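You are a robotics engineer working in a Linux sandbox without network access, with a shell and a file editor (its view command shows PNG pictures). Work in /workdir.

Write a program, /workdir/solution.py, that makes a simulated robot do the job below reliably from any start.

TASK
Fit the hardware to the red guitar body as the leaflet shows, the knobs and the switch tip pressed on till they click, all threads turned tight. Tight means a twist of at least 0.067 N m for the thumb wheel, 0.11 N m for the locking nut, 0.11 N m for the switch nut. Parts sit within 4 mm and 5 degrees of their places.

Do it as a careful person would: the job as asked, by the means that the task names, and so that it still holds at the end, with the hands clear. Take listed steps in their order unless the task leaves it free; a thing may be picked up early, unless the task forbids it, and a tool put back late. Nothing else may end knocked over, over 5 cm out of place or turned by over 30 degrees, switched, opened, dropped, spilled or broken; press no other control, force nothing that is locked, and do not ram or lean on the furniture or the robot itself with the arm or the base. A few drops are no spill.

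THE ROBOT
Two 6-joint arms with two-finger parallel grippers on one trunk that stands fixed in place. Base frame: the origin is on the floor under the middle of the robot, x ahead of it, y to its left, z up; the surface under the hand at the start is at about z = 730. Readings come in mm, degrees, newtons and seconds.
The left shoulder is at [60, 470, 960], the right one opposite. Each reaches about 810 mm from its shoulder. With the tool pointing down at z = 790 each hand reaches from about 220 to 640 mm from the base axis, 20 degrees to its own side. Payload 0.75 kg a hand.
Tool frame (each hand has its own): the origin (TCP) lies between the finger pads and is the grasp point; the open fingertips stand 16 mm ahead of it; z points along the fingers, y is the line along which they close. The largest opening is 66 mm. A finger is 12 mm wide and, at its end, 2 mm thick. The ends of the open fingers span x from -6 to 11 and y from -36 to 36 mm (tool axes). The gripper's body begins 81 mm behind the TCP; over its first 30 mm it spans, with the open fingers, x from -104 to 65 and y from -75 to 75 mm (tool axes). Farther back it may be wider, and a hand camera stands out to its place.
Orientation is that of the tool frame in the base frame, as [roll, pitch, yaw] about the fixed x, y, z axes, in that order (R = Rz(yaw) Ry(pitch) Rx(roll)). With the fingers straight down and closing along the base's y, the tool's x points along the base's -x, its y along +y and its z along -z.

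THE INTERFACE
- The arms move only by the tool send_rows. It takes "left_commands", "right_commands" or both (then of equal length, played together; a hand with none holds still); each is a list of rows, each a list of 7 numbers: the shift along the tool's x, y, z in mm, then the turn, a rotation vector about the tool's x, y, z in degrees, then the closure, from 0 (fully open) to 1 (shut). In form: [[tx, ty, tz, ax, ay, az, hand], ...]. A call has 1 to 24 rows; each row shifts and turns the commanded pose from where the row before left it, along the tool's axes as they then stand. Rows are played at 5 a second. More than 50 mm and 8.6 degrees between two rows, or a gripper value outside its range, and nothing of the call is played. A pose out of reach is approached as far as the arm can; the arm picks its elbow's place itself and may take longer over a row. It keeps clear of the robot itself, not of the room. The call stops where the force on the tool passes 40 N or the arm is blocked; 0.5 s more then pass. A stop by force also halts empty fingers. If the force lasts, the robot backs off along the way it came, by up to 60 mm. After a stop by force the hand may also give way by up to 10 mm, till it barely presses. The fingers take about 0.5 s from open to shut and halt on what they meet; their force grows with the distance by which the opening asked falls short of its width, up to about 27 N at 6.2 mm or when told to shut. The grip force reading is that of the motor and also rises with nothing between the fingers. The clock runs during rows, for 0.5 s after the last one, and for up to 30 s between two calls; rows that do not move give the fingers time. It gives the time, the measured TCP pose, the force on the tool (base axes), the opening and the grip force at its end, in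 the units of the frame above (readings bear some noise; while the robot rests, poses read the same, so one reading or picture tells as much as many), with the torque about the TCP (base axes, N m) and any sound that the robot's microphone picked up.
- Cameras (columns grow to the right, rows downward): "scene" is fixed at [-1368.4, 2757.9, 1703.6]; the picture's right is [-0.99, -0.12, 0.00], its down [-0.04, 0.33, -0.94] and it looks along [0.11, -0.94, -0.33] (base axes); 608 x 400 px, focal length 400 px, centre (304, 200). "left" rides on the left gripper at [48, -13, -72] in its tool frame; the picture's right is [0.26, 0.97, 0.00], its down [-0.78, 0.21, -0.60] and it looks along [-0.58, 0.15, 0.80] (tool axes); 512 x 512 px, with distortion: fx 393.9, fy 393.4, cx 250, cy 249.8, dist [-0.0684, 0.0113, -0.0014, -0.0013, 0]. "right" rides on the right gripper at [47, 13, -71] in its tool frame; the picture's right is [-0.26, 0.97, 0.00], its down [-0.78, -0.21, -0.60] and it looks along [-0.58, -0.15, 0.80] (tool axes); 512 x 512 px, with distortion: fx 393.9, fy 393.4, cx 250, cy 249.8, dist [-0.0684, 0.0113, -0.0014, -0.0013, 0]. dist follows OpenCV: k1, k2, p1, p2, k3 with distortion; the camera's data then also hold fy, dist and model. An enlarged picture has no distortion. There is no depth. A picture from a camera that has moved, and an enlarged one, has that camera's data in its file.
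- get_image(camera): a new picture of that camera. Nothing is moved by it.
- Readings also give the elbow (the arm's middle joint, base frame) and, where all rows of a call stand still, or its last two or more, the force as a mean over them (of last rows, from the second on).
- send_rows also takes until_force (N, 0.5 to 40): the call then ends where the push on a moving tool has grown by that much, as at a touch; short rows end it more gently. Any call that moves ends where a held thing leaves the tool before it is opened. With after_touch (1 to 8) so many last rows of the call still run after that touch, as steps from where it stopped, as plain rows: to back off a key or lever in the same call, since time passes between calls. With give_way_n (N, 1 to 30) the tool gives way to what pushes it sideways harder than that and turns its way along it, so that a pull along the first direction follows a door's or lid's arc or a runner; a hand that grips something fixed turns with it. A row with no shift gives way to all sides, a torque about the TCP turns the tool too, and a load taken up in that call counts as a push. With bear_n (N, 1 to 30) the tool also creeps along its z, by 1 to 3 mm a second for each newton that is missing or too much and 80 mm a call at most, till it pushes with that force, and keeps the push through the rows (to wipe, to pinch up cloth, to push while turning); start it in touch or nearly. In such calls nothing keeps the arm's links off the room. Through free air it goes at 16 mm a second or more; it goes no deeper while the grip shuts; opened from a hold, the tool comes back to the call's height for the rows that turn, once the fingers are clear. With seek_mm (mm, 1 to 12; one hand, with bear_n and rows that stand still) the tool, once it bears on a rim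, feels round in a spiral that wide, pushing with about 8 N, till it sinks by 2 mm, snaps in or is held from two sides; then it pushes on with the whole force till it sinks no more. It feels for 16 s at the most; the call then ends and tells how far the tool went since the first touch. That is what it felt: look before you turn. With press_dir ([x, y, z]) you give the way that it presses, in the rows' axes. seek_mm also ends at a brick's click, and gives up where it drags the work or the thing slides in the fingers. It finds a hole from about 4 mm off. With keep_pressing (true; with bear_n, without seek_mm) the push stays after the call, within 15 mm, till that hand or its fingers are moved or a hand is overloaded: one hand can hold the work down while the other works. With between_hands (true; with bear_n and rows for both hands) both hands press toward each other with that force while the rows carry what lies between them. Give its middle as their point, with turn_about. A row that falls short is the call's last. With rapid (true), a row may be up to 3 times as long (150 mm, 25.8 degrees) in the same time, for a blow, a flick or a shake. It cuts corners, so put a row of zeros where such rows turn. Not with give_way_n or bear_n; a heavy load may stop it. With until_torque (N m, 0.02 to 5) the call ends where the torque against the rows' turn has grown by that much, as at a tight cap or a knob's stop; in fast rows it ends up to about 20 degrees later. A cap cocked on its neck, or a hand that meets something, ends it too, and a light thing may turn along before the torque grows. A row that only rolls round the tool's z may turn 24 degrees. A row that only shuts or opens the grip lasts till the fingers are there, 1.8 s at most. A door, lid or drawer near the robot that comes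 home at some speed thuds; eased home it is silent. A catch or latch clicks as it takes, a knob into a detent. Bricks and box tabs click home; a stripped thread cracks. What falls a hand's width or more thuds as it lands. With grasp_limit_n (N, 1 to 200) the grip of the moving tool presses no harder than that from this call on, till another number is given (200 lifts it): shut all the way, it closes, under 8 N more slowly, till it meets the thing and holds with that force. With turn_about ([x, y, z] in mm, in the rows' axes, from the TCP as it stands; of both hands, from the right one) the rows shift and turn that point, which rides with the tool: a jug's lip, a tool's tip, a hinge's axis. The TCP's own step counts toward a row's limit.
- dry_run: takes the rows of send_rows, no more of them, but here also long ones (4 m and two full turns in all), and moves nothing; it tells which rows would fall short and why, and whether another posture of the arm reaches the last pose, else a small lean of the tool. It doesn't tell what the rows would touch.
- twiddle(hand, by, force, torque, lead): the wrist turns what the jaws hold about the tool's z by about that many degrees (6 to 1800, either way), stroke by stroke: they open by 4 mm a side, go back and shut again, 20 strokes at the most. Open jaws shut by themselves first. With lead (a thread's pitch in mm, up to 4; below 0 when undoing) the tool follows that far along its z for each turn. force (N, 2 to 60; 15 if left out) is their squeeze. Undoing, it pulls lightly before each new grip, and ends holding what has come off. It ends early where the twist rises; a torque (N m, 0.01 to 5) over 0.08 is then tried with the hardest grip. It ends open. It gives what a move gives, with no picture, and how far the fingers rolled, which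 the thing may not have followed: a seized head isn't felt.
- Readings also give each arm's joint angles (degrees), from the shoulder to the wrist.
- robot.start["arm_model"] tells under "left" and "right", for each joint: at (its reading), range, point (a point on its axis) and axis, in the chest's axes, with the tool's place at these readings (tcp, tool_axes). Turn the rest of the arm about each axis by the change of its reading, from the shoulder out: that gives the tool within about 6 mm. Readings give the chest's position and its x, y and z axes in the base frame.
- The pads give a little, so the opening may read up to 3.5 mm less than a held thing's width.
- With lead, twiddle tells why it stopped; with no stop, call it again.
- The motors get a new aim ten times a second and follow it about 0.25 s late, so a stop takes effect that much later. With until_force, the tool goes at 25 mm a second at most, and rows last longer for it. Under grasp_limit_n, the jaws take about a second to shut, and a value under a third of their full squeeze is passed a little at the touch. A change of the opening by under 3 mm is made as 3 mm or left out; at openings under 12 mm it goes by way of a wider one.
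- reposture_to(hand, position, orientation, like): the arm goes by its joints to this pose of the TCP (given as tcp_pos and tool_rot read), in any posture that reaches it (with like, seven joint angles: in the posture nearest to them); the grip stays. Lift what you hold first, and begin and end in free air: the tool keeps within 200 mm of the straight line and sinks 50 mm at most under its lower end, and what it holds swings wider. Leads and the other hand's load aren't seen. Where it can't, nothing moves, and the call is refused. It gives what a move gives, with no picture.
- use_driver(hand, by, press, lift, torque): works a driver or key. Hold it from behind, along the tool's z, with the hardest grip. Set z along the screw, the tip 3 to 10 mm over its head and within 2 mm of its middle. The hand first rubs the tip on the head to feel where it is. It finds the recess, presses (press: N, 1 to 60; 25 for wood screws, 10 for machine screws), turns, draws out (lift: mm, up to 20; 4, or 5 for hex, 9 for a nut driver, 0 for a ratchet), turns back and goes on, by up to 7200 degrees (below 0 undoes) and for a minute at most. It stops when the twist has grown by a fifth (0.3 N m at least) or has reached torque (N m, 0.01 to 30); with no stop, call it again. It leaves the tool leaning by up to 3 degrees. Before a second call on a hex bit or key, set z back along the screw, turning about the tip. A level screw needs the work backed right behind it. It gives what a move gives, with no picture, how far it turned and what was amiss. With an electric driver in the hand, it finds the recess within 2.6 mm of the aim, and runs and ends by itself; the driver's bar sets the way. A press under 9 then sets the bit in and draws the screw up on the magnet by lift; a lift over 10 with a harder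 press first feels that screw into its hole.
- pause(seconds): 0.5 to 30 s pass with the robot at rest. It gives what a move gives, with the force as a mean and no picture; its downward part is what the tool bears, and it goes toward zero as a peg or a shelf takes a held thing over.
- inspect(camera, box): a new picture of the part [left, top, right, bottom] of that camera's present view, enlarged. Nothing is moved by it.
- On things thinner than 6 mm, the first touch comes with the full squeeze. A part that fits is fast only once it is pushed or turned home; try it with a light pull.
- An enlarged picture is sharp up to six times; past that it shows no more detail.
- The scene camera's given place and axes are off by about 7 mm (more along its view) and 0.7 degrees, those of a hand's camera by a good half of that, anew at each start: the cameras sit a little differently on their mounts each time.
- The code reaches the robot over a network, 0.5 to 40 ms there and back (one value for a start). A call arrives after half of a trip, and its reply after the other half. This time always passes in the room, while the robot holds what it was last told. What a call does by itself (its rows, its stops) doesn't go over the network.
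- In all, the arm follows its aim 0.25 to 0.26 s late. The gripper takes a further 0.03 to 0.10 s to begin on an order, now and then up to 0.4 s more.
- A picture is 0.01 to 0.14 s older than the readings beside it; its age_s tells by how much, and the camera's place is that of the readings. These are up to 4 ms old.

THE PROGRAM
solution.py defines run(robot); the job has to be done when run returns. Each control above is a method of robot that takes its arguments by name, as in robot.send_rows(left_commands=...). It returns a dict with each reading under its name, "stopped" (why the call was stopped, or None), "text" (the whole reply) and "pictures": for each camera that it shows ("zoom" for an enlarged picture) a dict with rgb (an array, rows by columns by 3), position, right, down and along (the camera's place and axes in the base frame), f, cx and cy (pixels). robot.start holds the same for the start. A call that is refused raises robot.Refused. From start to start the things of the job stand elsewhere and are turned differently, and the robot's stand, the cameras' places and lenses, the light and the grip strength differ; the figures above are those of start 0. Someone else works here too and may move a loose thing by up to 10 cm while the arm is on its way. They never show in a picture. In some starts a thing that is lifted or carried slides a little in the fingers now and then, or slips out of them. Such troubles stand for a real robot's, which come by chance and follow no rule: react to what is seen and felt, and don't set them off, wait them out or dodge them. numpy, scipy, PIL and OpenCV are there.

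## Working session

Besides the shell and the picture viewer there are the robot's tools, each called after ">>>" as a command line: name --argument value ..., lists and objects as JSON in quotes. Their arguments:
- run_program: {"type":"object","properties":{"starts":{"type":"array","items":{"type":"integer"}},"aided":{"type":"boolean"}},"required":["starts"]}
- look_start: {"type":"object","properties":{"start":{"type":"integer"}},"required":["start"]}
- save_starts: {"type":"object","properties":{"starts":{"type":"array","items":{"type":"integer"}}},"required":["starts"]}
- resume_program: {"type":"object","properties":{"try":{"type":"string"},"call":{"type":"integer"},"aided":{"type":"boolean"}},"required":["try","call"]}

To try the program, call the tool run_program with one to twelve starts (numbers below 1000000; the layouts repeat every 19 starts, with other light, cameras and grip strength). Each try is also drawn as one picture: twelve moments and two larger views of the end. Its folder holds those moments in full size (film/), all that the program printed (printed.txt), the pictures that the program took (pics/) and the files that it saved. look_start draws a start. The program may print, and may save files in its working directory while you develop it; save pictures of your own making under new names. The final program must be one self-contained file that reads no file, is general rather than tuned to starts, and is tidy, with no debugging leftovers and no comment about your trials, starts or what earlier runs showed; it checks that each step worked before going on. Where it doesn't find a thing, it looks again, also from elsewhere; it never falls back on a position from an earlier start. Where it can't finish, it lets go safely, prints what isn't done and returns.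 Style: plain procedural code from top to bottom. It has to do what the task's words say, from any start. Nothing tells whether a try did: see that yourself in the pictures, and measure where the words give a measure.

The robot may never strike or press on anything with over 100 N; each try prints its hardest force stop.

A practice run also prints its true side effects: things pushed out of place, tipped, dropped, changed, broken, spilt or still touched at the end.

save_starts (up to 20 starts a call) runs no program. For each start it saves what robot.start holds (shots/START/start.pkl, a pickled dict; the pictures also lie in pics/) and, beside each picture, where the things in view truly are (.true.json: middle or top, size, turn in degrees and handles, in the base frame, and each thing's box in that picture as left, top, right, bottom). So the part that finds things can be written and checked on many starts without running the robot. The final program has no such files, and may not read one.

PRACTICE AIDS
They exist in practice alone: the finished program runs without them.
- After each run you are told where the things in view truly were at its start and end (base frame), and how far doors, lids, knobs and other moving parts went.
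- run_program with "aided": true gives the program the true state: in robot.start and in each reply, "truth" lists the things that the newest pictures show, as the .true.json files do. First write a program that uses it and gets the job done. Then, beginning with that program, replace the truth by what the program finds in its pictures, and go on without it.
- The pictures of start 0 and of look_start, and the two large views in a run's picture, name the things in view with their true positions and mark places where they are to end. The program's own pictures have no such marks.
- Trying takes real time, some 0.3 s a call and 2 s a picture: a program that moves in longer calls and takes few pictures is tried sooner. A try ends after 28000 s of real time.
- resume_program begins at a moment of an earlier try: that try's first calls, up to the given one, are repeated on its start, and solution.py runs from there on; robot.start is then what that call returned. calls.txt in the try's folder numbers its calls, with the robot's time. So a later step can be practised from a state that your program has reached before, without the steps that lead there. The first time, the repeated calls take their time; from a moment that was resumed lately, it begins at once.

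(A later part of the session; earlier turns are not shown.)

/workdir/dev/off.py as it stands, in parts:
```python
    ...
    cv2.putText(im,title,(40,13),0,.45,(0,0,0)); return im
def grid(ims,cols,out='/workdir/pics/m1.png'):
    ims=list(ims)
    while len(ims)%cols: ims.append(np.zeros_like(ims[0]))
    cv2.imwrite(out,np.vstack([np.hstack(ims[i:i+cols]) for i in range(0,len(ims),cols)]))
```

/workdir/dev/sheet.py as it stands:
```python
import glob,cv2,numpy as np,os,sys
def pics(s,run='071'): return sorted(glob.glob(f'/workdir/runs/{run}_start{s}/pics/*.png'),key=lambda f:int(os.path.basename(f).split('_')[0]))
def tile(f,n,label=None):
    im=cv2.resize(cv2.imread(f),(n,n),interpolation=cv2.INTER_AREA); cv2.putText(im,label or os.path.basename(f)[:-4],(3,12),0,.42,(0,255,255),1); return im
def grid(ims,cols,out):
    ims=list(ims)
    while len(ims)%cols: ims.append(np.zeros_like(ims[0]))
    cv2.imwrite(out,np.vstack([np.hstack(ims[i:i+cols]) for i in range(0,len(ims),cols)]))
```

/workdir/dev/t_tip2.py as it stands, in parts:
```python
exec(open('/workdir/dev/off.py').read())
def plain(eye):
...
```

>>> run_program --starts '[144,145,146,147,148,149,150,151,152,153]' --aided false

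```text
start 144: the program ran to its end; ended at 1688 s after 1157 calls; force stops 0; side effects: none; picture: runs/073_start144/film.png
truly, at the start (base frame, mm): open-coil pickup middle [475.0, 265.0, 742.0], turned -84.0 degrees; pickup ring middle [622.0, -417.0, 749.0], turned -108.0 degrees; covered pickup middle [420.0, 343.0, 742.0], turned -123.0 degrees; pickup ring middle [592.0, -512.0, 749.0], turned -108.0 degrees; guitar bridge middle [600.0, 264.0, 736.0], turned -79.0 degrees; tailpiece middle [539.0, 341.0, 737.0], turned -87.0 degrees; switch washer middle [542.0, -370.0, 748.0], turned -108.0 degrees; thumb wheel middle [489.0, -339.0, 749.0], turned -108.0 degrees; locking nut middle [456.0, -446.0, 746.0], turned -108.0 degrees; thumb wheel middle [472.0, -392.0, 749.0], turned -108.0 degrees; locking nut middle [439.0, -499.0, 746.0], turned -108.0 degrees; volume knob middle [432.0, -321.0, 747.0], turned -108.0 degrees; volume knob middle [398.0, -428.0, 747.0], turned -108.0 degrees; tone knob middle [415.0, -374.0, 747.0], turned -108.0 degrees; tone knob middle [382.0, -481.0, 747.0], turned -108.0 degrees; switch nut middle [521.0, -437.0, 751.0], turned -108.0 degrees
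truly, at the end (base frame, mm): open-coil pickup middle [368.0, -94.0, 777.0], turned -79.0 degrees; pickup ring middle [369.0, -94.0, 782.0], turned -78.0 degrees; covered pickup middle [386.0, -185.0, 777.0], turned -78.0 degrees; pickup ring middle [386.0, -185.0, 782.0], turned -78.0 degrees; guitar bridge middle [359.0, -51.0, 794.0], turned -78.0 degrees; tailpiece middle [349.0, -7.0, 790.0], turned -79.0 degrees; switch washer middle [300.0, -178.0, 778.0], turned -69.0 degrees; thumb wheel middle [395.0, -45.0, 787.0], turned -71.0 degrees; locking nut middle [389.0, 1.0, 801.0], turned -66.0 degrees; thumb wheel middle [322.0, -60.0, 785.0], turned -59.0 degrees; locking nut middle [309.0, -15.0, 799.0], turned -54.0 degrees; volume knob middle [266.0, -59.0, 787.0], turned -93.0 degrees; volume knob middle [223.0, -27.0, 787.0], turned -115.0 degrees; tone knob middle [258.0, 17.0, 787.0], turned -97.0 degrees; tone knob middle [219.0, 48.0, 787.0], turned -106.0 degrees; switch nut middle [300.0, -177.0, 783.0], turned -74.0 degrees
All parts are fitted.

start 145: the program ran to its end; ended at 1661 s after 1138 calls; force stops 0; side effects: none; picture: runs/073_start145/film.png
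truly, at the start (base frame, mm): open-coil pickup middle [476.0, 263.0, 742.0], turned -88.0 degrees; pickup ring middle [575.0, -355.0, 749.0], turned -80.0 degrees; covered pickup middle [500.0, 342.0, 742.0], turned -69.0 degrees; pickup ring middle [593.0, -453.0, 749.0], turned -80.0 degrees; guitar bridge middle [655.0, 254.0, 736.0], turned -93.0 degrees; tailpiece middle [701.0, 319.0, 737.0], turned -120.0 degrees; switch washer middle [483.0, -351.0, 748.0], turned -80.0 degrees; thumb wheel middle [422.0, -348.0, 749.0], turned -80.0 degrees; locking nut middle [441.0, -458.0, 746.0], turned -80.0 degrees; thumb wheel middle [431.0, -403.0, 749.0], turned -80.0 degrees; locking nut middle [451.0, -513.0, 746.0], turned -80.0 degrees; volume knob middle [363.0, -358.0, 747.0], turned -80.0 degrees; volume knob middle [382.0, -468.0, 747.0], turned -80.0 degrees; tone knob middle [372.0, -413.0, 747.0], turned -80.0 degrees; tone knob middle [392.0, -523.0, 747.0], turned -80.0 degrees; switch nut middle [495.0, -420.0, 751.0], turned -80.0 degrees
truly, at the end (base frame, mm): open-coil pickup middle [369.0, -97.0, 777.0], turned -79.0 degrees; pickup ring middle [369.0, -97.0, 782.0], turned -80.0 degrees; covered pickup middle [386.0, -187.0, 777.0], turned -79.0 degrees; pickup ring middle [385.0, -188.0, 782.0], turned -79.0 degrees; guitar bridge middle [360.0, -54.0, 795.0], turned -80.0 degrees; tailpiece middle [351.0, -9.0, 790.0], turned -80.0 degrees; switch washer middle [300.0, -179.0, 778.0], turned -46.0 degrees; thumb wheel middle [396.0, -47.0, 787.0], turned -47.0 degrees; locking nut middle [391.0, -2.0, 801.0], turned -64.0 degrees; thumb wheel middle [323.0, -61.0, 785.0], turned -33.0 degrees; locking nut middle [310.0, -17.0, 799.0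], turned -27.0 degrees; volume knob middle [267.0, -60.0, 787.0], turned -60.0 degrees; volume knob middle [224.0, -28.0, 787.0], turned -80.0 degrees; tone knob middle [260.0, 16.0, 787.0], turned -59.0 degrees; tone knob middle [222.0, 47.0, 787.0], turned -71.0 degrees; switch nut middle [300.0, -179.0, 783.0], turned -49.0 degrees
All parts are fitted.

start 146: the program ran to its end; ended at 1637 s after 1152 calls; force stops 0; side effects: none; picture: runs/073_start146/film.png
truly, at the start (base frame, mm): open-coil pickup middle [466.0, 252.0, 742.0], turned -96.0 degrees; pickup ring middle [615.0, -369.0, 749.0], turned -81.0 degrees; covered pickup middle [408.0, 334.0, 742.0], turned -103.0 degrees; pickup ring middle [630.0, -467.0, 749.0], turned -81.0 degrees; guitar bridge middle [655.0, 259.0, 736.0], turned -80.0 degrees; tailpiece middle [574.0, 332.0, 737.0], turned -118.0 degrees; switch washer middle [523.0, -363.0, 748.0], turned -81.0 degrees; thumb wheel middle [461.0, -359.0, 749.0], turned -81.0 degrees; locking nut middle [479.0, -469.0, 746.0], turned -81.0 degrees; thumb wheel middle [470.0, -414.0, 749.0], turned -81.0 degrees; locking nut middle [488.0, -525.0, 746.0], turned -81.0 degrees; volume knob middle [402.0, -368.0, 747.0], turned -81.0 degrees; volume knob middle [420.0, -479.0, 747.0], turned -81.0 degrees; tone knob middle [411.0, -424.0, 747.0], turned -81.0 degrees; tone knob middle [428.0, -534.0, 747.0], turned -81.0 degrees; switch nut middle [534.0, -432.0, 751.0], turned -81.0 degrees
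truly, at the end (base frame, mm): open-coil pickup middle [372.0, -100.0, 777.0], turned -80.0 degrees; pickup ring middle [372.0, -101.0, 782.0], turned -80.0 degrees; covered pickup middle [388.0, -190.0, 777.0], turned -80.0 degrees; pickup ring middle [388.0, -191.0, 782.0], turned -80.0 degrees; guitar bridge middle [363.0, -57.0, 795.0], turned -80.0 degrees; tailpiece middle [356.0, -11.0, 790.0], turned -80.0 degrees; switch washer middle [302.0, -179.0, 778.0], turned -59.0 degrees; thumb wheel middle [400.0, -50.0, 787.0], turned -45.0 degrees; locking nut middle [396.0, -4.0, 801.0], turned -50.0 degrees; thumb wheel middle [328.0, -63.0, 785.0], turned -31.0 degrees; locking nut middle [315.0, -18.0, 799.0], turned -46.0 degrees; volume knob middle [271.0, -60.0, 788.0], turned -57.0 degrees; volume knob middle [229.0, -27.0, 787.0], turned -79.0 degrees; tone knob middle [266.0, 16.0, 787.0], turned -54.0 degrees; tone knob middle [228.0, 48.0, 787.0], turned -71.0 degrees; switch nut middle [302.0, -180.0, 783.0], turned -65.0 degrees
All parts are fitted.

start 147: the program ran to its end; ended at 2087 s after 1373 calls; force stops 2, the hardest at 40 N; side effects: none; picture: runs/073_start147/film.png
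truly, at the start (base frame, mm): open-coil pickup middle [506.0, 263.0, 742.0], turned -91.0 degrees; pickup ring middle [665.0, -342.0, 749.0], turned -87.0 degrees; covered pickup middle [475.0, 334.0, 742.0], turned -107.0 degrees; pickup ring middle [670.0, -442.0, 749.0], turned -87.0 degrees; guitar bridge middle [642.0, 250.0, 736.0], turned -88.0 degrees; switch washer middle [574.0, -327.0, 748.0], turned -87.0 degrees; thumb wheel middle [513.0, -317.0, 749.0], turned -87.0 degrees; locking nut middle [519.0, -429.0, 746.0], turned -87.0 degrees; thumb wheel middle [516.0, -373.0, 749.0], turned -87.0 degrees; locking nut middle [523.0, -485.0, 746.0], turned -87.0 degrees; volume knob middle [453.0, -321.0, 747.0], turned -87.0 degrees; volume knob middle [460.0, -432.0, 747.0], turned -87.0 degrees; tone knob middle [456.0, -376.0, 747.0], turned -87.0 degrees; tone knob middle [463.0, -488.0, 747.0], turned -87.0 degrees; switch nut middle [578.0, -397.0, 751.0], turned -87.0 degrees; switch tip middle [581.0, -462.0, 749.0], turned -87.0 degrees
truly, at the end (base frame, mm): open-coil pickup middle [370.0, -84.0, 777.0], turned -76.0 degrees; pickup ring middle [370.0, -84.0, 782.0], turned -76.0 degrees; covered pickup middle [391.0, -174.0, 777.0], turned -77.0 degrees; pickup ring middle [390.0, -175.0, 782.0], turned -77.0 degrees; guitar bridge middle [358.0, -43.0, 794.0], turned -76.0 degrees; tailpiece middle [348.0, 3.0, 790.0], turned -76.0 degrees; switch washer middle [305.0, -171.0, 778.0], turned -52.0 degrees; thumb wheel middle [394.0, -33.0, 787.0], turned -51.0 degrees; locking nut middle [387.0, 12.0, 801.0], turned -53.0 degrees; thumb wheel middle [322.0, -51.0, 785.0], turned -40.0 degrees; locking nut middle [307.0, -8.0, 799.0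], turned -33.0 degrees; volume knob middle [266.0, -53.0, 788.0], turned -72.0 degrees; volume knob middle [222.0, -23.0, 787.0], turned -91.0 degrees; tone knob middle [255.0, 23.0, 787.0], turned -84.0 degrees; tone knob middle [215.0, 52.0, 787.0], turned -82.0 degrees; switch nut middle [306.0, -170.0, 783.0], turned -73.0 degrees
All parts are fitted.

start 148: the program ran to its end; ended at 1847 s after 1229 calls; force stops 0; side effects: none; picture: runs/073_start148/film.png
truly, at the start (base frame, mm): open-coil pickup middle [396.0, 250.0, 742.0], turned -71.0 degrees; pickup ring middle [683.0, -352.0, 749.0], turned -82.0 degrees; covered pickup middle [474.0, 344.0, 742.0], turned -86.0 degrees; pickup ring middle [696.0, -451.0, 749.0], turned -82.0 degrees; tailpiece middle [634.0, 345.0, 737.0], turned -57.0 degrees; switch washer middle [591.0, -345.0, 748.0], turned -82.0 degrees; thumb wheel middle [529.0, -339.0, 749.0], turned -82.0 degrees; locking nut middle [545.0, -450.0, 746.0], turned -82.0 degrees; thumb wheel middle [537.0, -395.0, 749.0], turned -82.0 degrees; locking nut middle [553.0, -506.0, 746.0], turned -82.0 degrees; volume knob middle [470.0, -348.0, 747.0], turned -82.0 degrees; volume knob middle [485.0, -459.0, 747.0], turned -82.0 degrees; tone knob middle [478.0, -403.0, 747.0], turned -82.0 degrees; tone knob middle [493.0, -514.0, 747.0], turned -82.0 degrees; switch nut middle [600.0, -414.0, 751.0], turned -82.0 degrees; switch tip middle [609.0, -479.0, 749.0], turned -82.0 degrees
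truly, at the end (base frame, mm): open-coil pickup middle [378.0, -88.0, 777.0], turned -73.0 degrees; pickup ring middle [378.0, -87.0, 782.0], turned -73.0 degrees; covered pickup middle [403.0, -176.0, 778.0], turned -73.0 degrees; pickup ring middle [402.0, -176.0, 783.0], turned -73.0 degrees; guitar bridge middle [364.0, -46.0, 795.0], turned -73.0 degrees; tailpiece middle [351.0, -3.0, 790.0], turned -73.0 degrees; switch washer middle [318.0, -177.0, 778.0], turned -47.0 degrees; thumb wheel middle [399.0, -36.0, 787.0], turned -46.0 degrees; locking nut middle [390.0, 9.0, 801.0], turned -60.0 degrees; thumb wheel middle [329.0, -58.0, 785.0], turned -33.0 degrees; locking nut middle [311.0, -15.0, 799.0], turned -30.0 degrees; volume knob middle [272.0, -62.0, 788.0], turned -25.0 degrees; volume knob middle [226.0, -34.0, 787.0], turned -83.0 degrees; tone knob middle [258.0, 13.0, 787.0], turned -69.0 degrees; tone knob middle [216.0, 40.0, 787.0], turned -75.0 degrees; switch nut middle [318.0, -177.0, 783.0], turned -64.0 degrees
All parts are fitted.

start 149: the program ran to its end; ended at 1724 s after 1174 calls; force stops 0; side effects: none; picture: runs/073_start149/film.png
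truly, at the start (base frame, mm): open-coil pickup middle [381.0, 250.0, 742.0], turned -97.0 degrees; pickup ring middle [544.0, -401.0, 749.0], turned -107.0 degrees; covered pickup middle [374.0, 339.0, 742.0], turned -90.0 degrees; pickup ring middle [514.0, -496.0, 749.0], turned -107.0 degrees; tailpiece middle [728.0, 233.0, 737.0], turned -89.0 degrees; switch washer middle [464.0, -355.0, 748.0], turned -107.0 degrees; thumb wheel middle [411.0, -324.0, 749.0], turned -107.0 degrees; locking nut middle [378.0, -431.0, 746.0], turned -107.0 degrees; thumb wheel middle [394.0, -377.0, 749.0], turned -107.0 degrees; locking nut middle [361.0, -484.0, 746.0], turned -107.0 degrees; volume knob middle [353.0, -306.0, 747.0], turned -107.0 degrees; volume knob middle [320.0, -413.0, 747.0], turned -107.0 degrees; tone knob middle [337.0, -360.0, 747.0], turned -107.0 degrees; tone knob middle [304.0, -467.0, 747.0], turned -107.0 degrees; switch nut middle [443.0, -422.0, 751.0], turned -107.0 degrees; switch tip middle [424.0, -484.0, 749.0], turned -107.0 degrees
truly, at the end (base frame, mm): open-coil pickup middle [373.0, -97.0, 777.0], turned -79.0 degrees; pickup ring middle [372.0, -98.0, 782.0], turned -79.0 degrees; covered pickup middle [392.0, -187.0, 777.0], turned -78.0 degrees; pickup ring middle [393.0, -188.0, 782.0], turned -78.0 degrees; guitar bridge middle [364.0, -53.0, 795.0], turned -78.0 degrees; tailpiece middle [354.0, -9.0, 790.0], turned -79.0 degrees; switch washer middle [307.0, -180.0, 778.0], turned -74.0 degrees; thumb wheel middle [400.0, -46.0, 787.0], turned -97.0 degrees; locking nut middle [394.0, 0.0, 801.0], turned -109.0 degrees; thumb wheel middle [327.0, -62.0, 785.0], turned -65.0 degrees; locking nut middle [314.0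, -18.0, 799.0], turned -58.0 degrees; volume knob middle [271.0, -61.0, 788.0], turned -106.0 degrees; volume knob middle [227.0, -30.0, 787.0], turned -119.0 degrees; tone knob middle [263.0, 14.0, 787.0], turned -105.0 degrees; tone knob middle [224.0, 45.0, 787.0], turned -108.0 degrees; switch nut middle [307.0, -180.0, 783.0], turned -95.0 degrees
All parts are fitted.

start 150: the program ran to its end; ended at 1691 s after 1152 calls; force stops 0; side effects: none; picture: runs/073_start150/film.png
truly, at the start (base frame, mm): open-coil pickup middle [374.0, 248.0, 742.0], turned -98.0 degrees; pickup ring middle [610.0, -420.0, 749.0], turned -110.0 degrees; covered pickup middle [445.0, 360.0, 742.0], turned -70.0 degrees; pickup ring middle [576.0, -514.0, 749.0], turned -110.0 degrees; tailpiece middle [738.0, 315.0, 737.0], turned -111.0 degrees; switch washer middle [533.0, -370.0, 748.0], turned -110.0 degrees; thumb wheel middle [481.0, -336.0, 749.0], turned -110.0 degrees; locking nut middle [442.0, -441.0, 746.0], turned -110.0 degrees; thumb wheel middle [462.0, -388.0, 749.0], turned -110.0 degrees; locking nut middle [423.0, -493.0, 746.0], turned -110.0 degrees; volume knob middle [425.0, -315.0, 747.0], turned -110.0 degrees; volume knob middle [386.0, -420.0, 747.0], turned -110.0 degrees; tone knob middle [406.0, -368.0, 747.0], turned -110.0 degrees; tone knob middle [367.0, -473.0, 747.0], turned -110.0 degrees; switch nut middle [508.0, -435.0, 751.0], turned -110.0 degrees; switch tip middle [486.0, -496.0, 749.0], turned -110.0 degrees
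truly, at the end (base frame, mm): open-coil pickup middle [364.0, -96.0, 777.0], turned -80.0 degrees; pickup ring middle [364.0, -97.0, 782.0], turned -80.0 degrees; covered pickup middle [380.0, -186.0, 777.0], turned -80.0 degrees; pickup ring middle [380.0, -186.0, 782.0], turned -80.0 degrees; guitar bridge middle [355.0, -53.0, 794.0], turned -80.0 degrees; tailpiece middle [347.0, -8.0, 790.0], turned -80.0 degrees; switch washer middle [294.0, -178.0, 778.0], turned -72.0 degrees; thumb wheel middle [391.0, -47.0, 787.0], turned -76.0 degrees; locking nut middle [387.0, -1.0, 801.0], turned -109.0 degrees; thumb wheel middle [319.0, -60.0, 785.0], turned -64.0 degrees; locking nut middle [306.0, -15.0, 799.0], turned -62.0 degrees; volume knob middle [262.0, -58.0, 787.0], turned -152.0 degrees; volume knob middle [220.0, -25.0, 787.0], turned -119.0 degrees; tone knob middle [256.0, 18.0, 787.0], turned -95.0 degrees; tone knob middle [218.0, 50.0, 787.0], turned -110.0 degrees; switch nut middle [294.0, -177.0, 783.0], turned -74.0 degrees
All parts are fitted.

start 151: the program ran to its end; ended at 1682 s after 1169 calls; force stops 0; side effects: none; picture: runs/073_start151/film.png
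truly, at the start (base frame, mm): open-coil pickup middle [503.0, 239.0, 742.0], turned -86.0 degrees; pickup ring middle [558.0, -380.0, 749.0], turned -102.0 degrees; covered pickup middle [364.0, 251.0, 742.0], turned -69.0 degrees; pickup ring middle [538.0, -478.0, 749.0], turned -102.0 degrees; guitar bridge middle [656.0, 240.0, 736.0], turned -89.0 degrees; tailpiece middle [569.0, 309.0, 737.0], turned -100.0 degrees; switch washer middle [474.0, -342.0, 748.0], turned -102.0 degrees; thumb wheel middle [419.0, -316.0, 749.0], turned -102.0 degrees; locking nut middle [396.0, -426.0, 746.0], turned -102.0 degrees; thumb wheel middle [407.0, -371.0, 749.0], turned -102.0 degrees; locking nut middle [384.0, -480.0, 746.0], turned -102.0 degrees; volume knob middle [360.0, -304.0, 747.0], turned -102.0 degrees; volume knob middle [337.0, -413.0, 747.0], turned -102.0 degrees; tone knob middle [348.0, -359.0, 747.0], turned -102.0 degrees; tone knob middle [325.0, -468.0, 747.0], turned -102.0 degrees; switch nut middle [460.0, -410.0, 751.0], turned -102.0 degrees
truly, at the end (base frame, mm): open-coil pickup middle [366.0, -99.0, 777.0], turned -78.0 degrees; pickup ring middle [366.0, -99.0, 782.0], turned -78.0 degrees; covered pickup middle [385.0, -188.0, 777.0], turned -78.0 degrees; pickup ring middle [385.0, -188.0, 782.0], turned -78.0 degrees; guitar bridge middle [356.0, -56.0, 794.0], turned -78.0 degrees; tailpiece middle [348.0, -11.0, 790.0], turned -78.0 degrees; switch washer middle [300.0, -182.0, 778.0], turned -68.0 degrees; thumb wheel middle [393.0, -49.0, 787.0], turned -70.0 degrees; locking nut middle [387.0, -3.0, 801.0], turned -90.0 degrees; thumb wheel middle [321.0, -64.0, 785.0], turned -57.0 degrees; locking nut middle [307.0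, -20.0, 799.0], turned -50.0 degrees; volume knob middle [264.0, -64.0, 787.0], turned -88.0 degrees; volume knob middle [221.0, -32.0, 787.0], turned -109.0 degrees; tone knob middle [257.0, 12.0, 787.0], turned -92.0 degrees; tone knob middle [217.0, 43.0, 787.0], turned -99.0 degrees; switch nut middle [300.0, -182.0, 783.0], turned -93.0 degrees
All parts are fitted.

start 152: the program ran to its end; ended at 1671 s after 1145 calls; force stops 0; side effects: none; picture: runs/073_start152/film.png
truly, at the start (base frame, mm): open-coil pickup middle [470.0, 300.0, 742.0], turned -76.0 degrees; pickup ring middle [571.0, -372.0, 749.0], turned -79.0 degrees; covered pickup middle [360.0, 238.0, 742.0], turned -64.0 degrees; pickup ring middle [590.0, -470.0, 749.0], turned -79.0 degrees; guitar bridge middle [630.0, 283.0, 736.0], turned -60.0 degrees; tailpiece middle [742.0, 251.0, 737.0], turned -118.0 degrees; switch washer middle [479.0, -370.0, 748.0], turned -79.0 degrees; thumb wheel middle [417.0, -367.0, 749.0], turned -79.0 degrees; locking nut middle [438.0, -477.0, 746.0], turned -79.0 degrees; thumb wheel middle [428.0, -422.0, 749.0], turned -79.0 degrees; locking nut middle [449.0, -532.0, 746.0], turned -79.0 degrees; volume knob middle [358.0, -379.0, 747.0], turned -79.0 degrees; volume knob middle [380.0, -489.0, 747.0], turned -79.0 degrees; tone knob middle [369.0, -434.0, 747.0], turned -79.0 degrees; tone knob middle [390.0, -544.0, 747.0], turned -79.0 degrees; switch nut middle [492.0, -438.0, 751.0], turned -79.0 degrees
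truly, at the end (base frame, mm): open-coil pickup middle [357.0, -102.0, 777.0], turned -81.0 degrees; pickup ring middle [357.0, -103.0, 782.0], turned -81.0 degrees; covered pickup middle [372.0, -193.0, 777.0], turned -80.0 degrees; pickup ring middle [372.0, -193.0, 782.0], turned -80.0 degrees; guitar bridge middle [349.0, -59.0, 794.0], turned -81.0 degrees; tailpiece middle [342.0, -13.0, 789.0], turned -81.0 degrees; switch washer middle [286.0, -183.0, 778.0], turned -42.0 degrees; thumb wheel middle [385.0, -53.0, 787.0], turned -42.0 degrees; locking nut middle [382.0, -7.0, 800.0], turned -40.0 degrees; thumb wheel middle [312.0, -65.0, 785.0], turned -26.0 degrees; locking nut middle [301.0, -20.0, 799.0], turned -26.0 degrees; volume knob middle [256.0, -62.0, 787.0], turned -65.0 degrees; volume knob middle [214.0, -29.0, 787.0], turned -76.0 degrees; tone knob middle [252.0, 14.0, 787.0], turned -61.0 degrees; tone knob middle [214.0, 46.0, 787.0], turned -71.0 degrees; switch nut middle [286.0, -182.0, 783.0], turned -45.0 degrees
All parts are fitted.

start 153: the program ran to its end; ended at 1915 s after 1282 calls; force stops 0; side effects: none; picture: runs/073_start153/film.png
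truly, at the start (base frame, mm): open-coil pickup middle [457.0, 289.0, 742.0], turned -76.0 degrees; pickup ring middle [597.0, -354.0, 749.0], turned -75.0 degrees; covered pickup middle [340.0, 271.0, 742.0], turned -114.0 degrees; pickup ring middle [624.0, -450.0, 749.0], turned -75.0 degrees; tailpiece middle [652.0, 321.0, 737.0], turned -116.0 degrees; switch washer middle [505.0, -358.0, 748.0], turned -75.0 degrees; thumb wheel middle [443.0, -361.0, 749.0], turned -75.0 degrees; locking nut middle [473.0, -469.0, 746.0], turned -75.0 degrees; thumb wheel middle [458.0, -415.0, 749.0], turned -75.0 degrees; volume knob middle [386.0, -377.0, 747.0], turned -75.0 degrees; volume knob middle [415.0, -485.0, 747.0], turned -75.0 degrees; tone knob middle [401.0, -431.0, 747.0], turned -75.0 degrees; tone knob middle [430.0, -539.0, 747.0], turned -75.0 degrees; switch nut middle [524.0, -426.0, 751.0], turned -75.0 degrees; switch tip middle [541.0, -488.0, 749.0], turned -75.0 degrees; guitar body middle [557.0, -30.0, 770.0], turned -90.0 degrees
truly, at the end (base frame, mm): open-coil pickup middle [367.0, -101.0, 777.0], turned -78.0 degrees; pickup ring middle [367.0, -101.0, 782.0], turned -78.0 degrees; covered pickup middle [387.0, -190.0, 777.0], turned -77.0 degrees; pickup ring middle [387.0, -191.0, 782.0], turned -77.0 degrees; guitar bridge middle [357.0, -58.0, 794.0], turned -78.0 degrees; tailpiece middle [347.0, -13.0, 790.0], turned -78.0 degrees; switch washer middle [301.0, -184.0, 778.0], turned -40.0 degrees; thumb wheel middle [393.0, -50.0, 787.0], turned -37.0 degrees; locking nut middle [386.0, -4.0, 801.0], turned -24.0 degrees; thumb wheel middle [321.0, -66.0, 785.0], turned -22.0 degrees; locking nut middle [306.0, -22.0,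 799.0], turned -82.0 degrees; volume knob middle [264.0, -67.0, 787.0], turned -57.0 degrees; volume knob middle [221.0, -35.0, 787.0], turned -73.0 degrees; tone knob middle [256.0, 9.0, 787.0], turned -57.0 degrees; tone knob middle [216.0, 39.0, 787.0], turned -66.0 degrees; switch nut middle [301.0, -184.0, 783.0], turned -41.0 degrees
All parts are fitted.
```

```bash
cd /workdir; cmp solution.py runs/073_start144/solution.py && echo same; python3 - <<'E'
import sys; sys.path.insert(0,'/workdir/dev')
from sheet import *
ov=[]
for s in range(144,154):
    p=pics(s,'073'); ov.append(tile(p[-1],512,str(s))[:300]); print(s,len(p))
grid(ov,4,'/workdir/pics/m1.png')
for s,o in ((147,'m2'),(153,'m3'),(148,'m4')):
    p=pics(s,'073')[30:]
    grid([tile(f,112,os.path.basename(f)[:-4].replace('_right','').replace('_left','L')) for f in p],17,f'/workdir/pics/{o}.png')
# true end places against the leaflet's spots
E={144:"368 -94 369 -94 386 -185 386 -185 359 -51 349 -7 300 -178 395 -45 389 1 322 -60 309 -15 266 -59 223 -27 258 17 219 48 300 -177",
145:"369 -97 369 -97 386 -187 385 -188 360 -54 351 -9 300 -179 396 -47 391 -2 323 -61 310 -17 267 -60 224 -28 260 16 222 47 300 -179",
146:"372 -100 372 -101 388 -190 388 -191 363 -57 356 -11 302 -179 400 -50 396 -4 328 -63 315 -18 271 -60 229 -27 266 16 228 48 302 -180",
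147:"370 -84 370 -84 391 -174 390 -175 358 -43 348 3 305 -171 394 -33 387 12 322 -51 307 -8 266 -53 222 -23 255 23 215 52 306 -170",
148:"378 -88 378 -87 403 -176 402 -176 364 -46 351 -3 318 -177 399 -36 390 9 329 -58 311 -15 272 -62 226 -34 258 13 216 40 318 -177",
149:"373 -97 372 -98 392 -187 393 -188 364 -53 354 -9 307 -180 400 -46 394 0 327 -62 314 -18 271 -61 227 -30 263 14 224 45 307 -180",
150:"364 -96 364 -97 380 -186 380 -186 355 -53 347 -8 294 -178 391 -47 387 -1 319 -60 306 -15 262 -58 220 -25 256 18 218 50 294 -177",
151:"366 -99 366 -99 385 -188 385 -188 356 -56 348 -11 300 -182 393 -49 387 -3 321 -64 307 -20 264 -64 221 -32 257 12 217 43 300 -182",
152:"357 -102 357 -103 372 -193 372 -193 349 -59 342 -13 286 -183 385 -53 382 -7 312 -65 301 -20 256 -62 214 -29 252 14 214 46 286 -182",
153:"367 -101 367 -101 387 -190 387 -191 357 -58 347 -13 301 -184 393 -50 386 -4 321 -66 306 -22 264 -67 221 -35 256 9 216 39 301 -184"}
M=np.array([-44j,-44j,-136j,-136j,0,46j,-82-111j,37,41+46j,-37,-41+46j,-92+12j,-128+52j,-84+88j,-116+126j,-82-111j])
for s,t in E.items():
    a=np.array(t.split(),float); z=a[::2]+1j*a[1::2]; m=M-M.mean(); r=(np.conj(m)*(z-z.mean())).sum(); r/=abs(r)
    print(s,'body turn %.1f'%(np.degrees(np.angle(r))-90),'worst %.1f mm'%abs(z-z.mean()-r*m).max())
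E
```

```text
same
144 239
145 244
146 245
147 256
148 255
149 247
150 242
151 253
152 244
153 248
144 body turn -78.3 worst 1.8 mm
145 body turn -79.0 worst 1.0 mm
146 body turn -80.1 worst 1.3 mm
147 body turn -76.0 worst 1.5 mm
148 body turn -73.0 worst 2.0 mm
149 body turn -77.9 worst 1.3 mm
150 body turn -79.5 worst 1.1 mm
151 body turn -77.9 worst 1.1 mm
152 body turn -80.5 worst 1.1 mm
153 body turn -77.3 worst 0.8 mm
```

View /workdir/pics/m1.png

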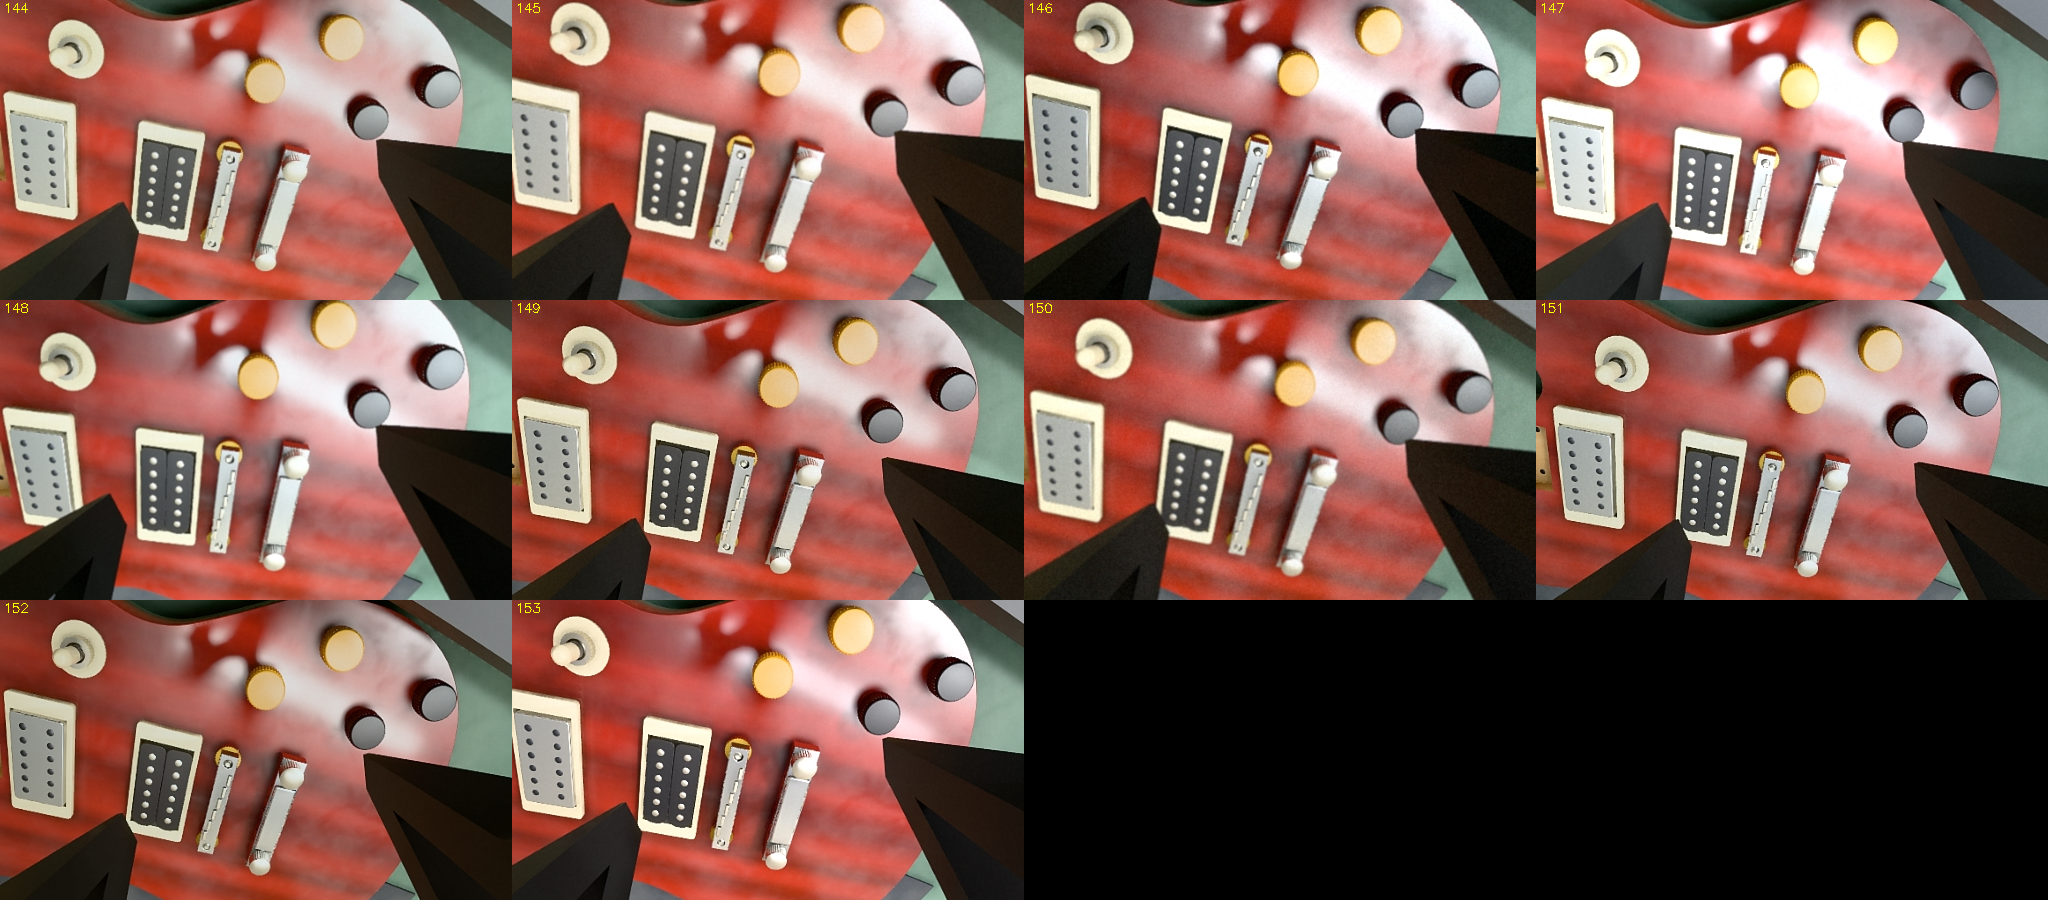

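View /workdir/pics/m2.png

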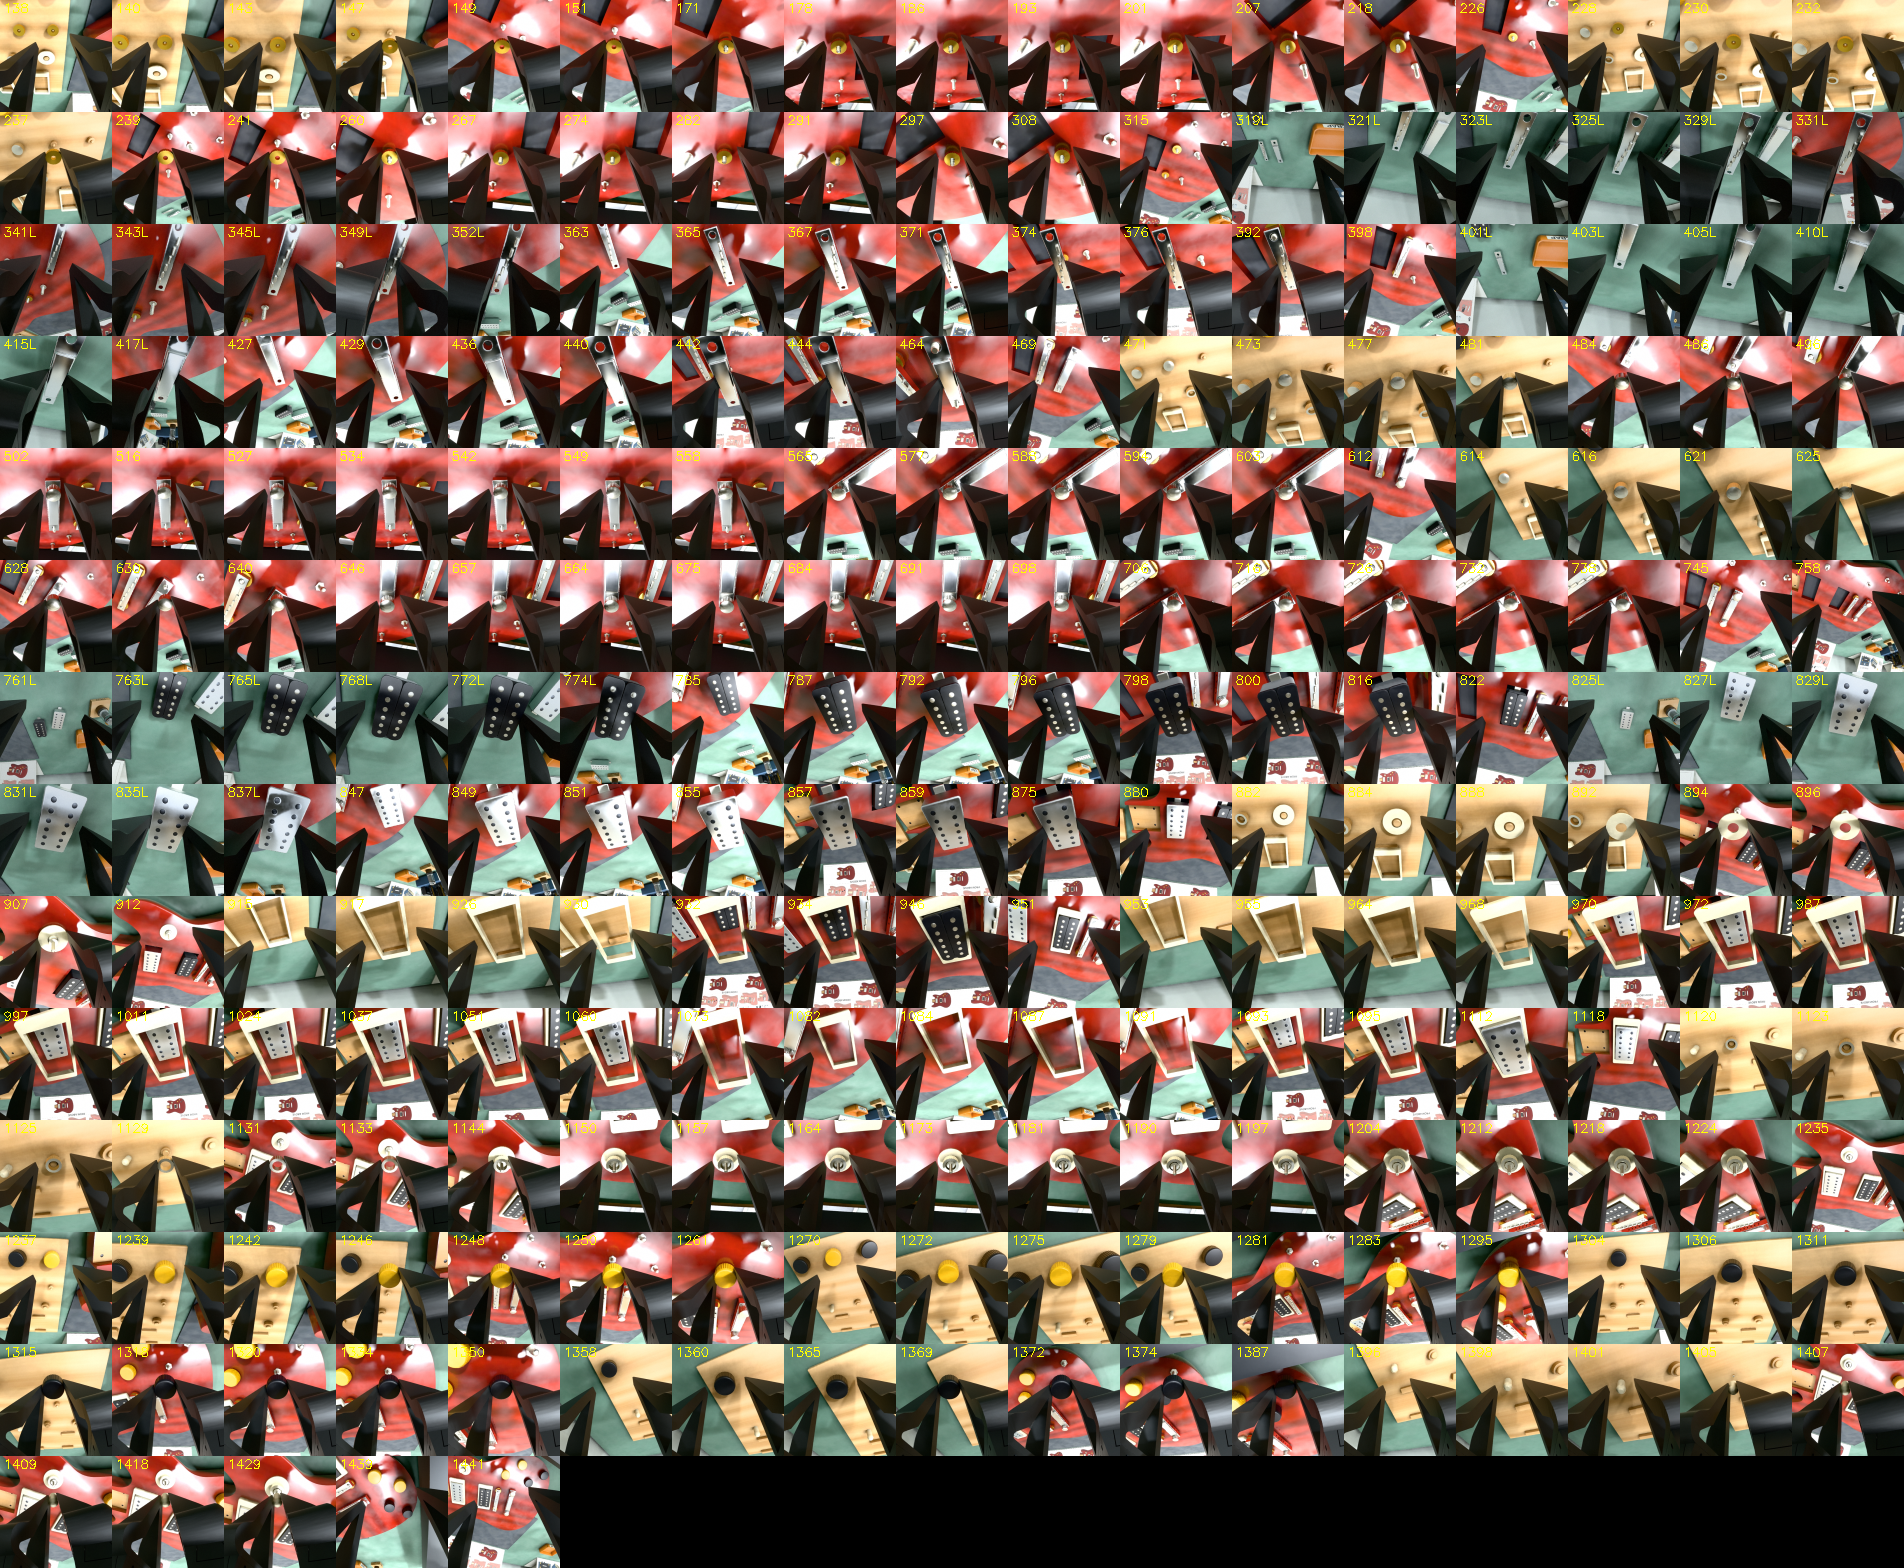

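View /workdir/pics/m3.png

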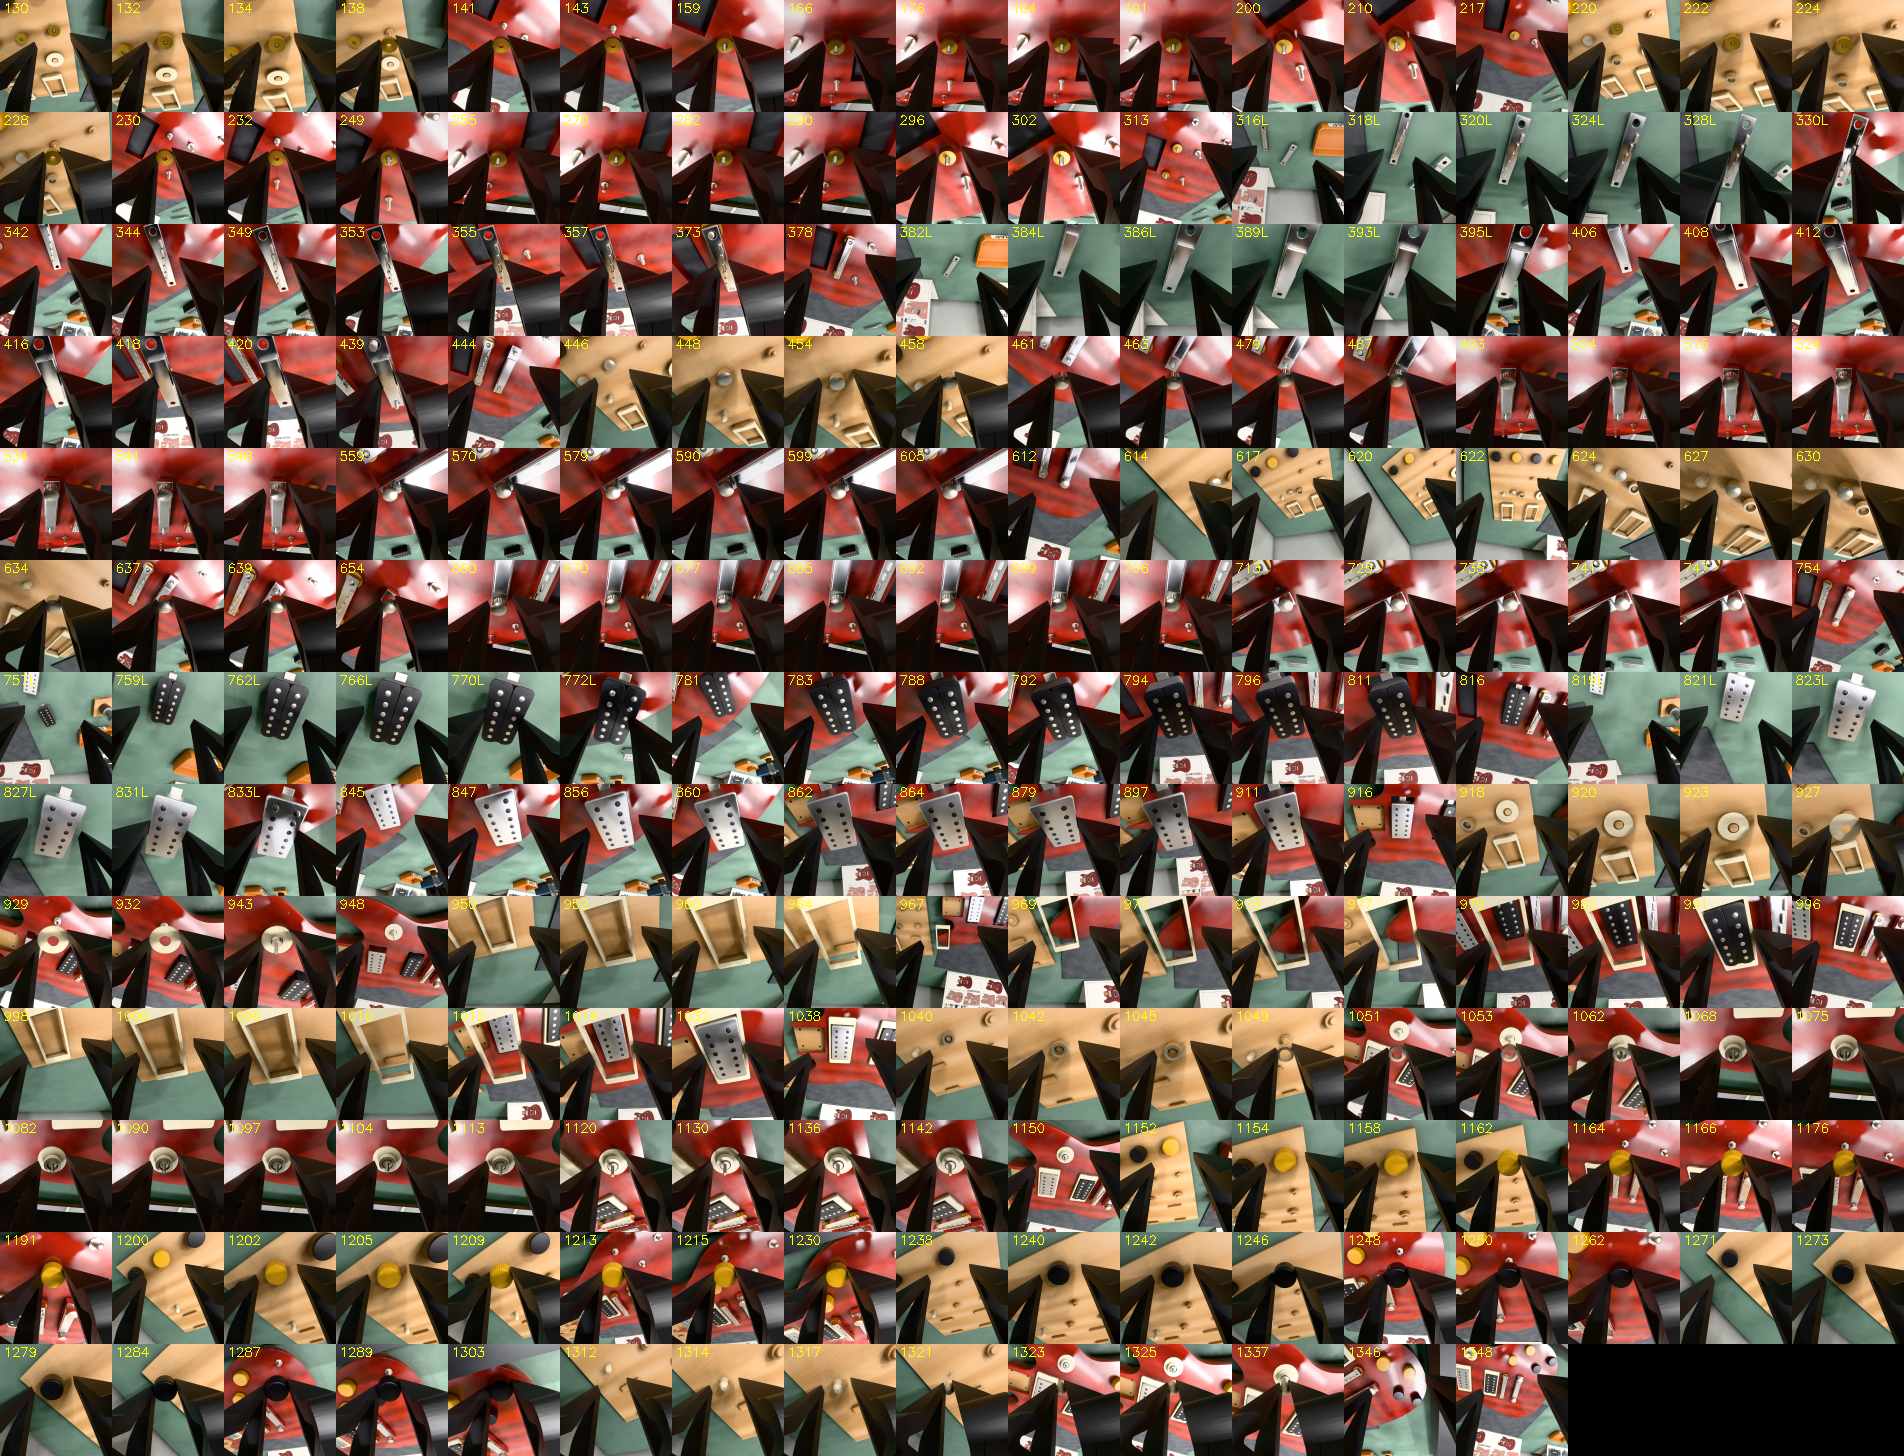

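```bash
cd /workdir; python3 - <<'E'
import sys; sys.path.insert(0,'/workdir/dev')
from sheet import *
for s in (144,145,146,149,150,151,152):
    p=pics(s,'073')[30:]
    grid([tile(f,112,os.path.basename(f)[:-4].replace('_right','').replace('_left','L')) for f in p],17,f'/workdir/pics/s{s}.png')
E
```

```text
(no output)
```

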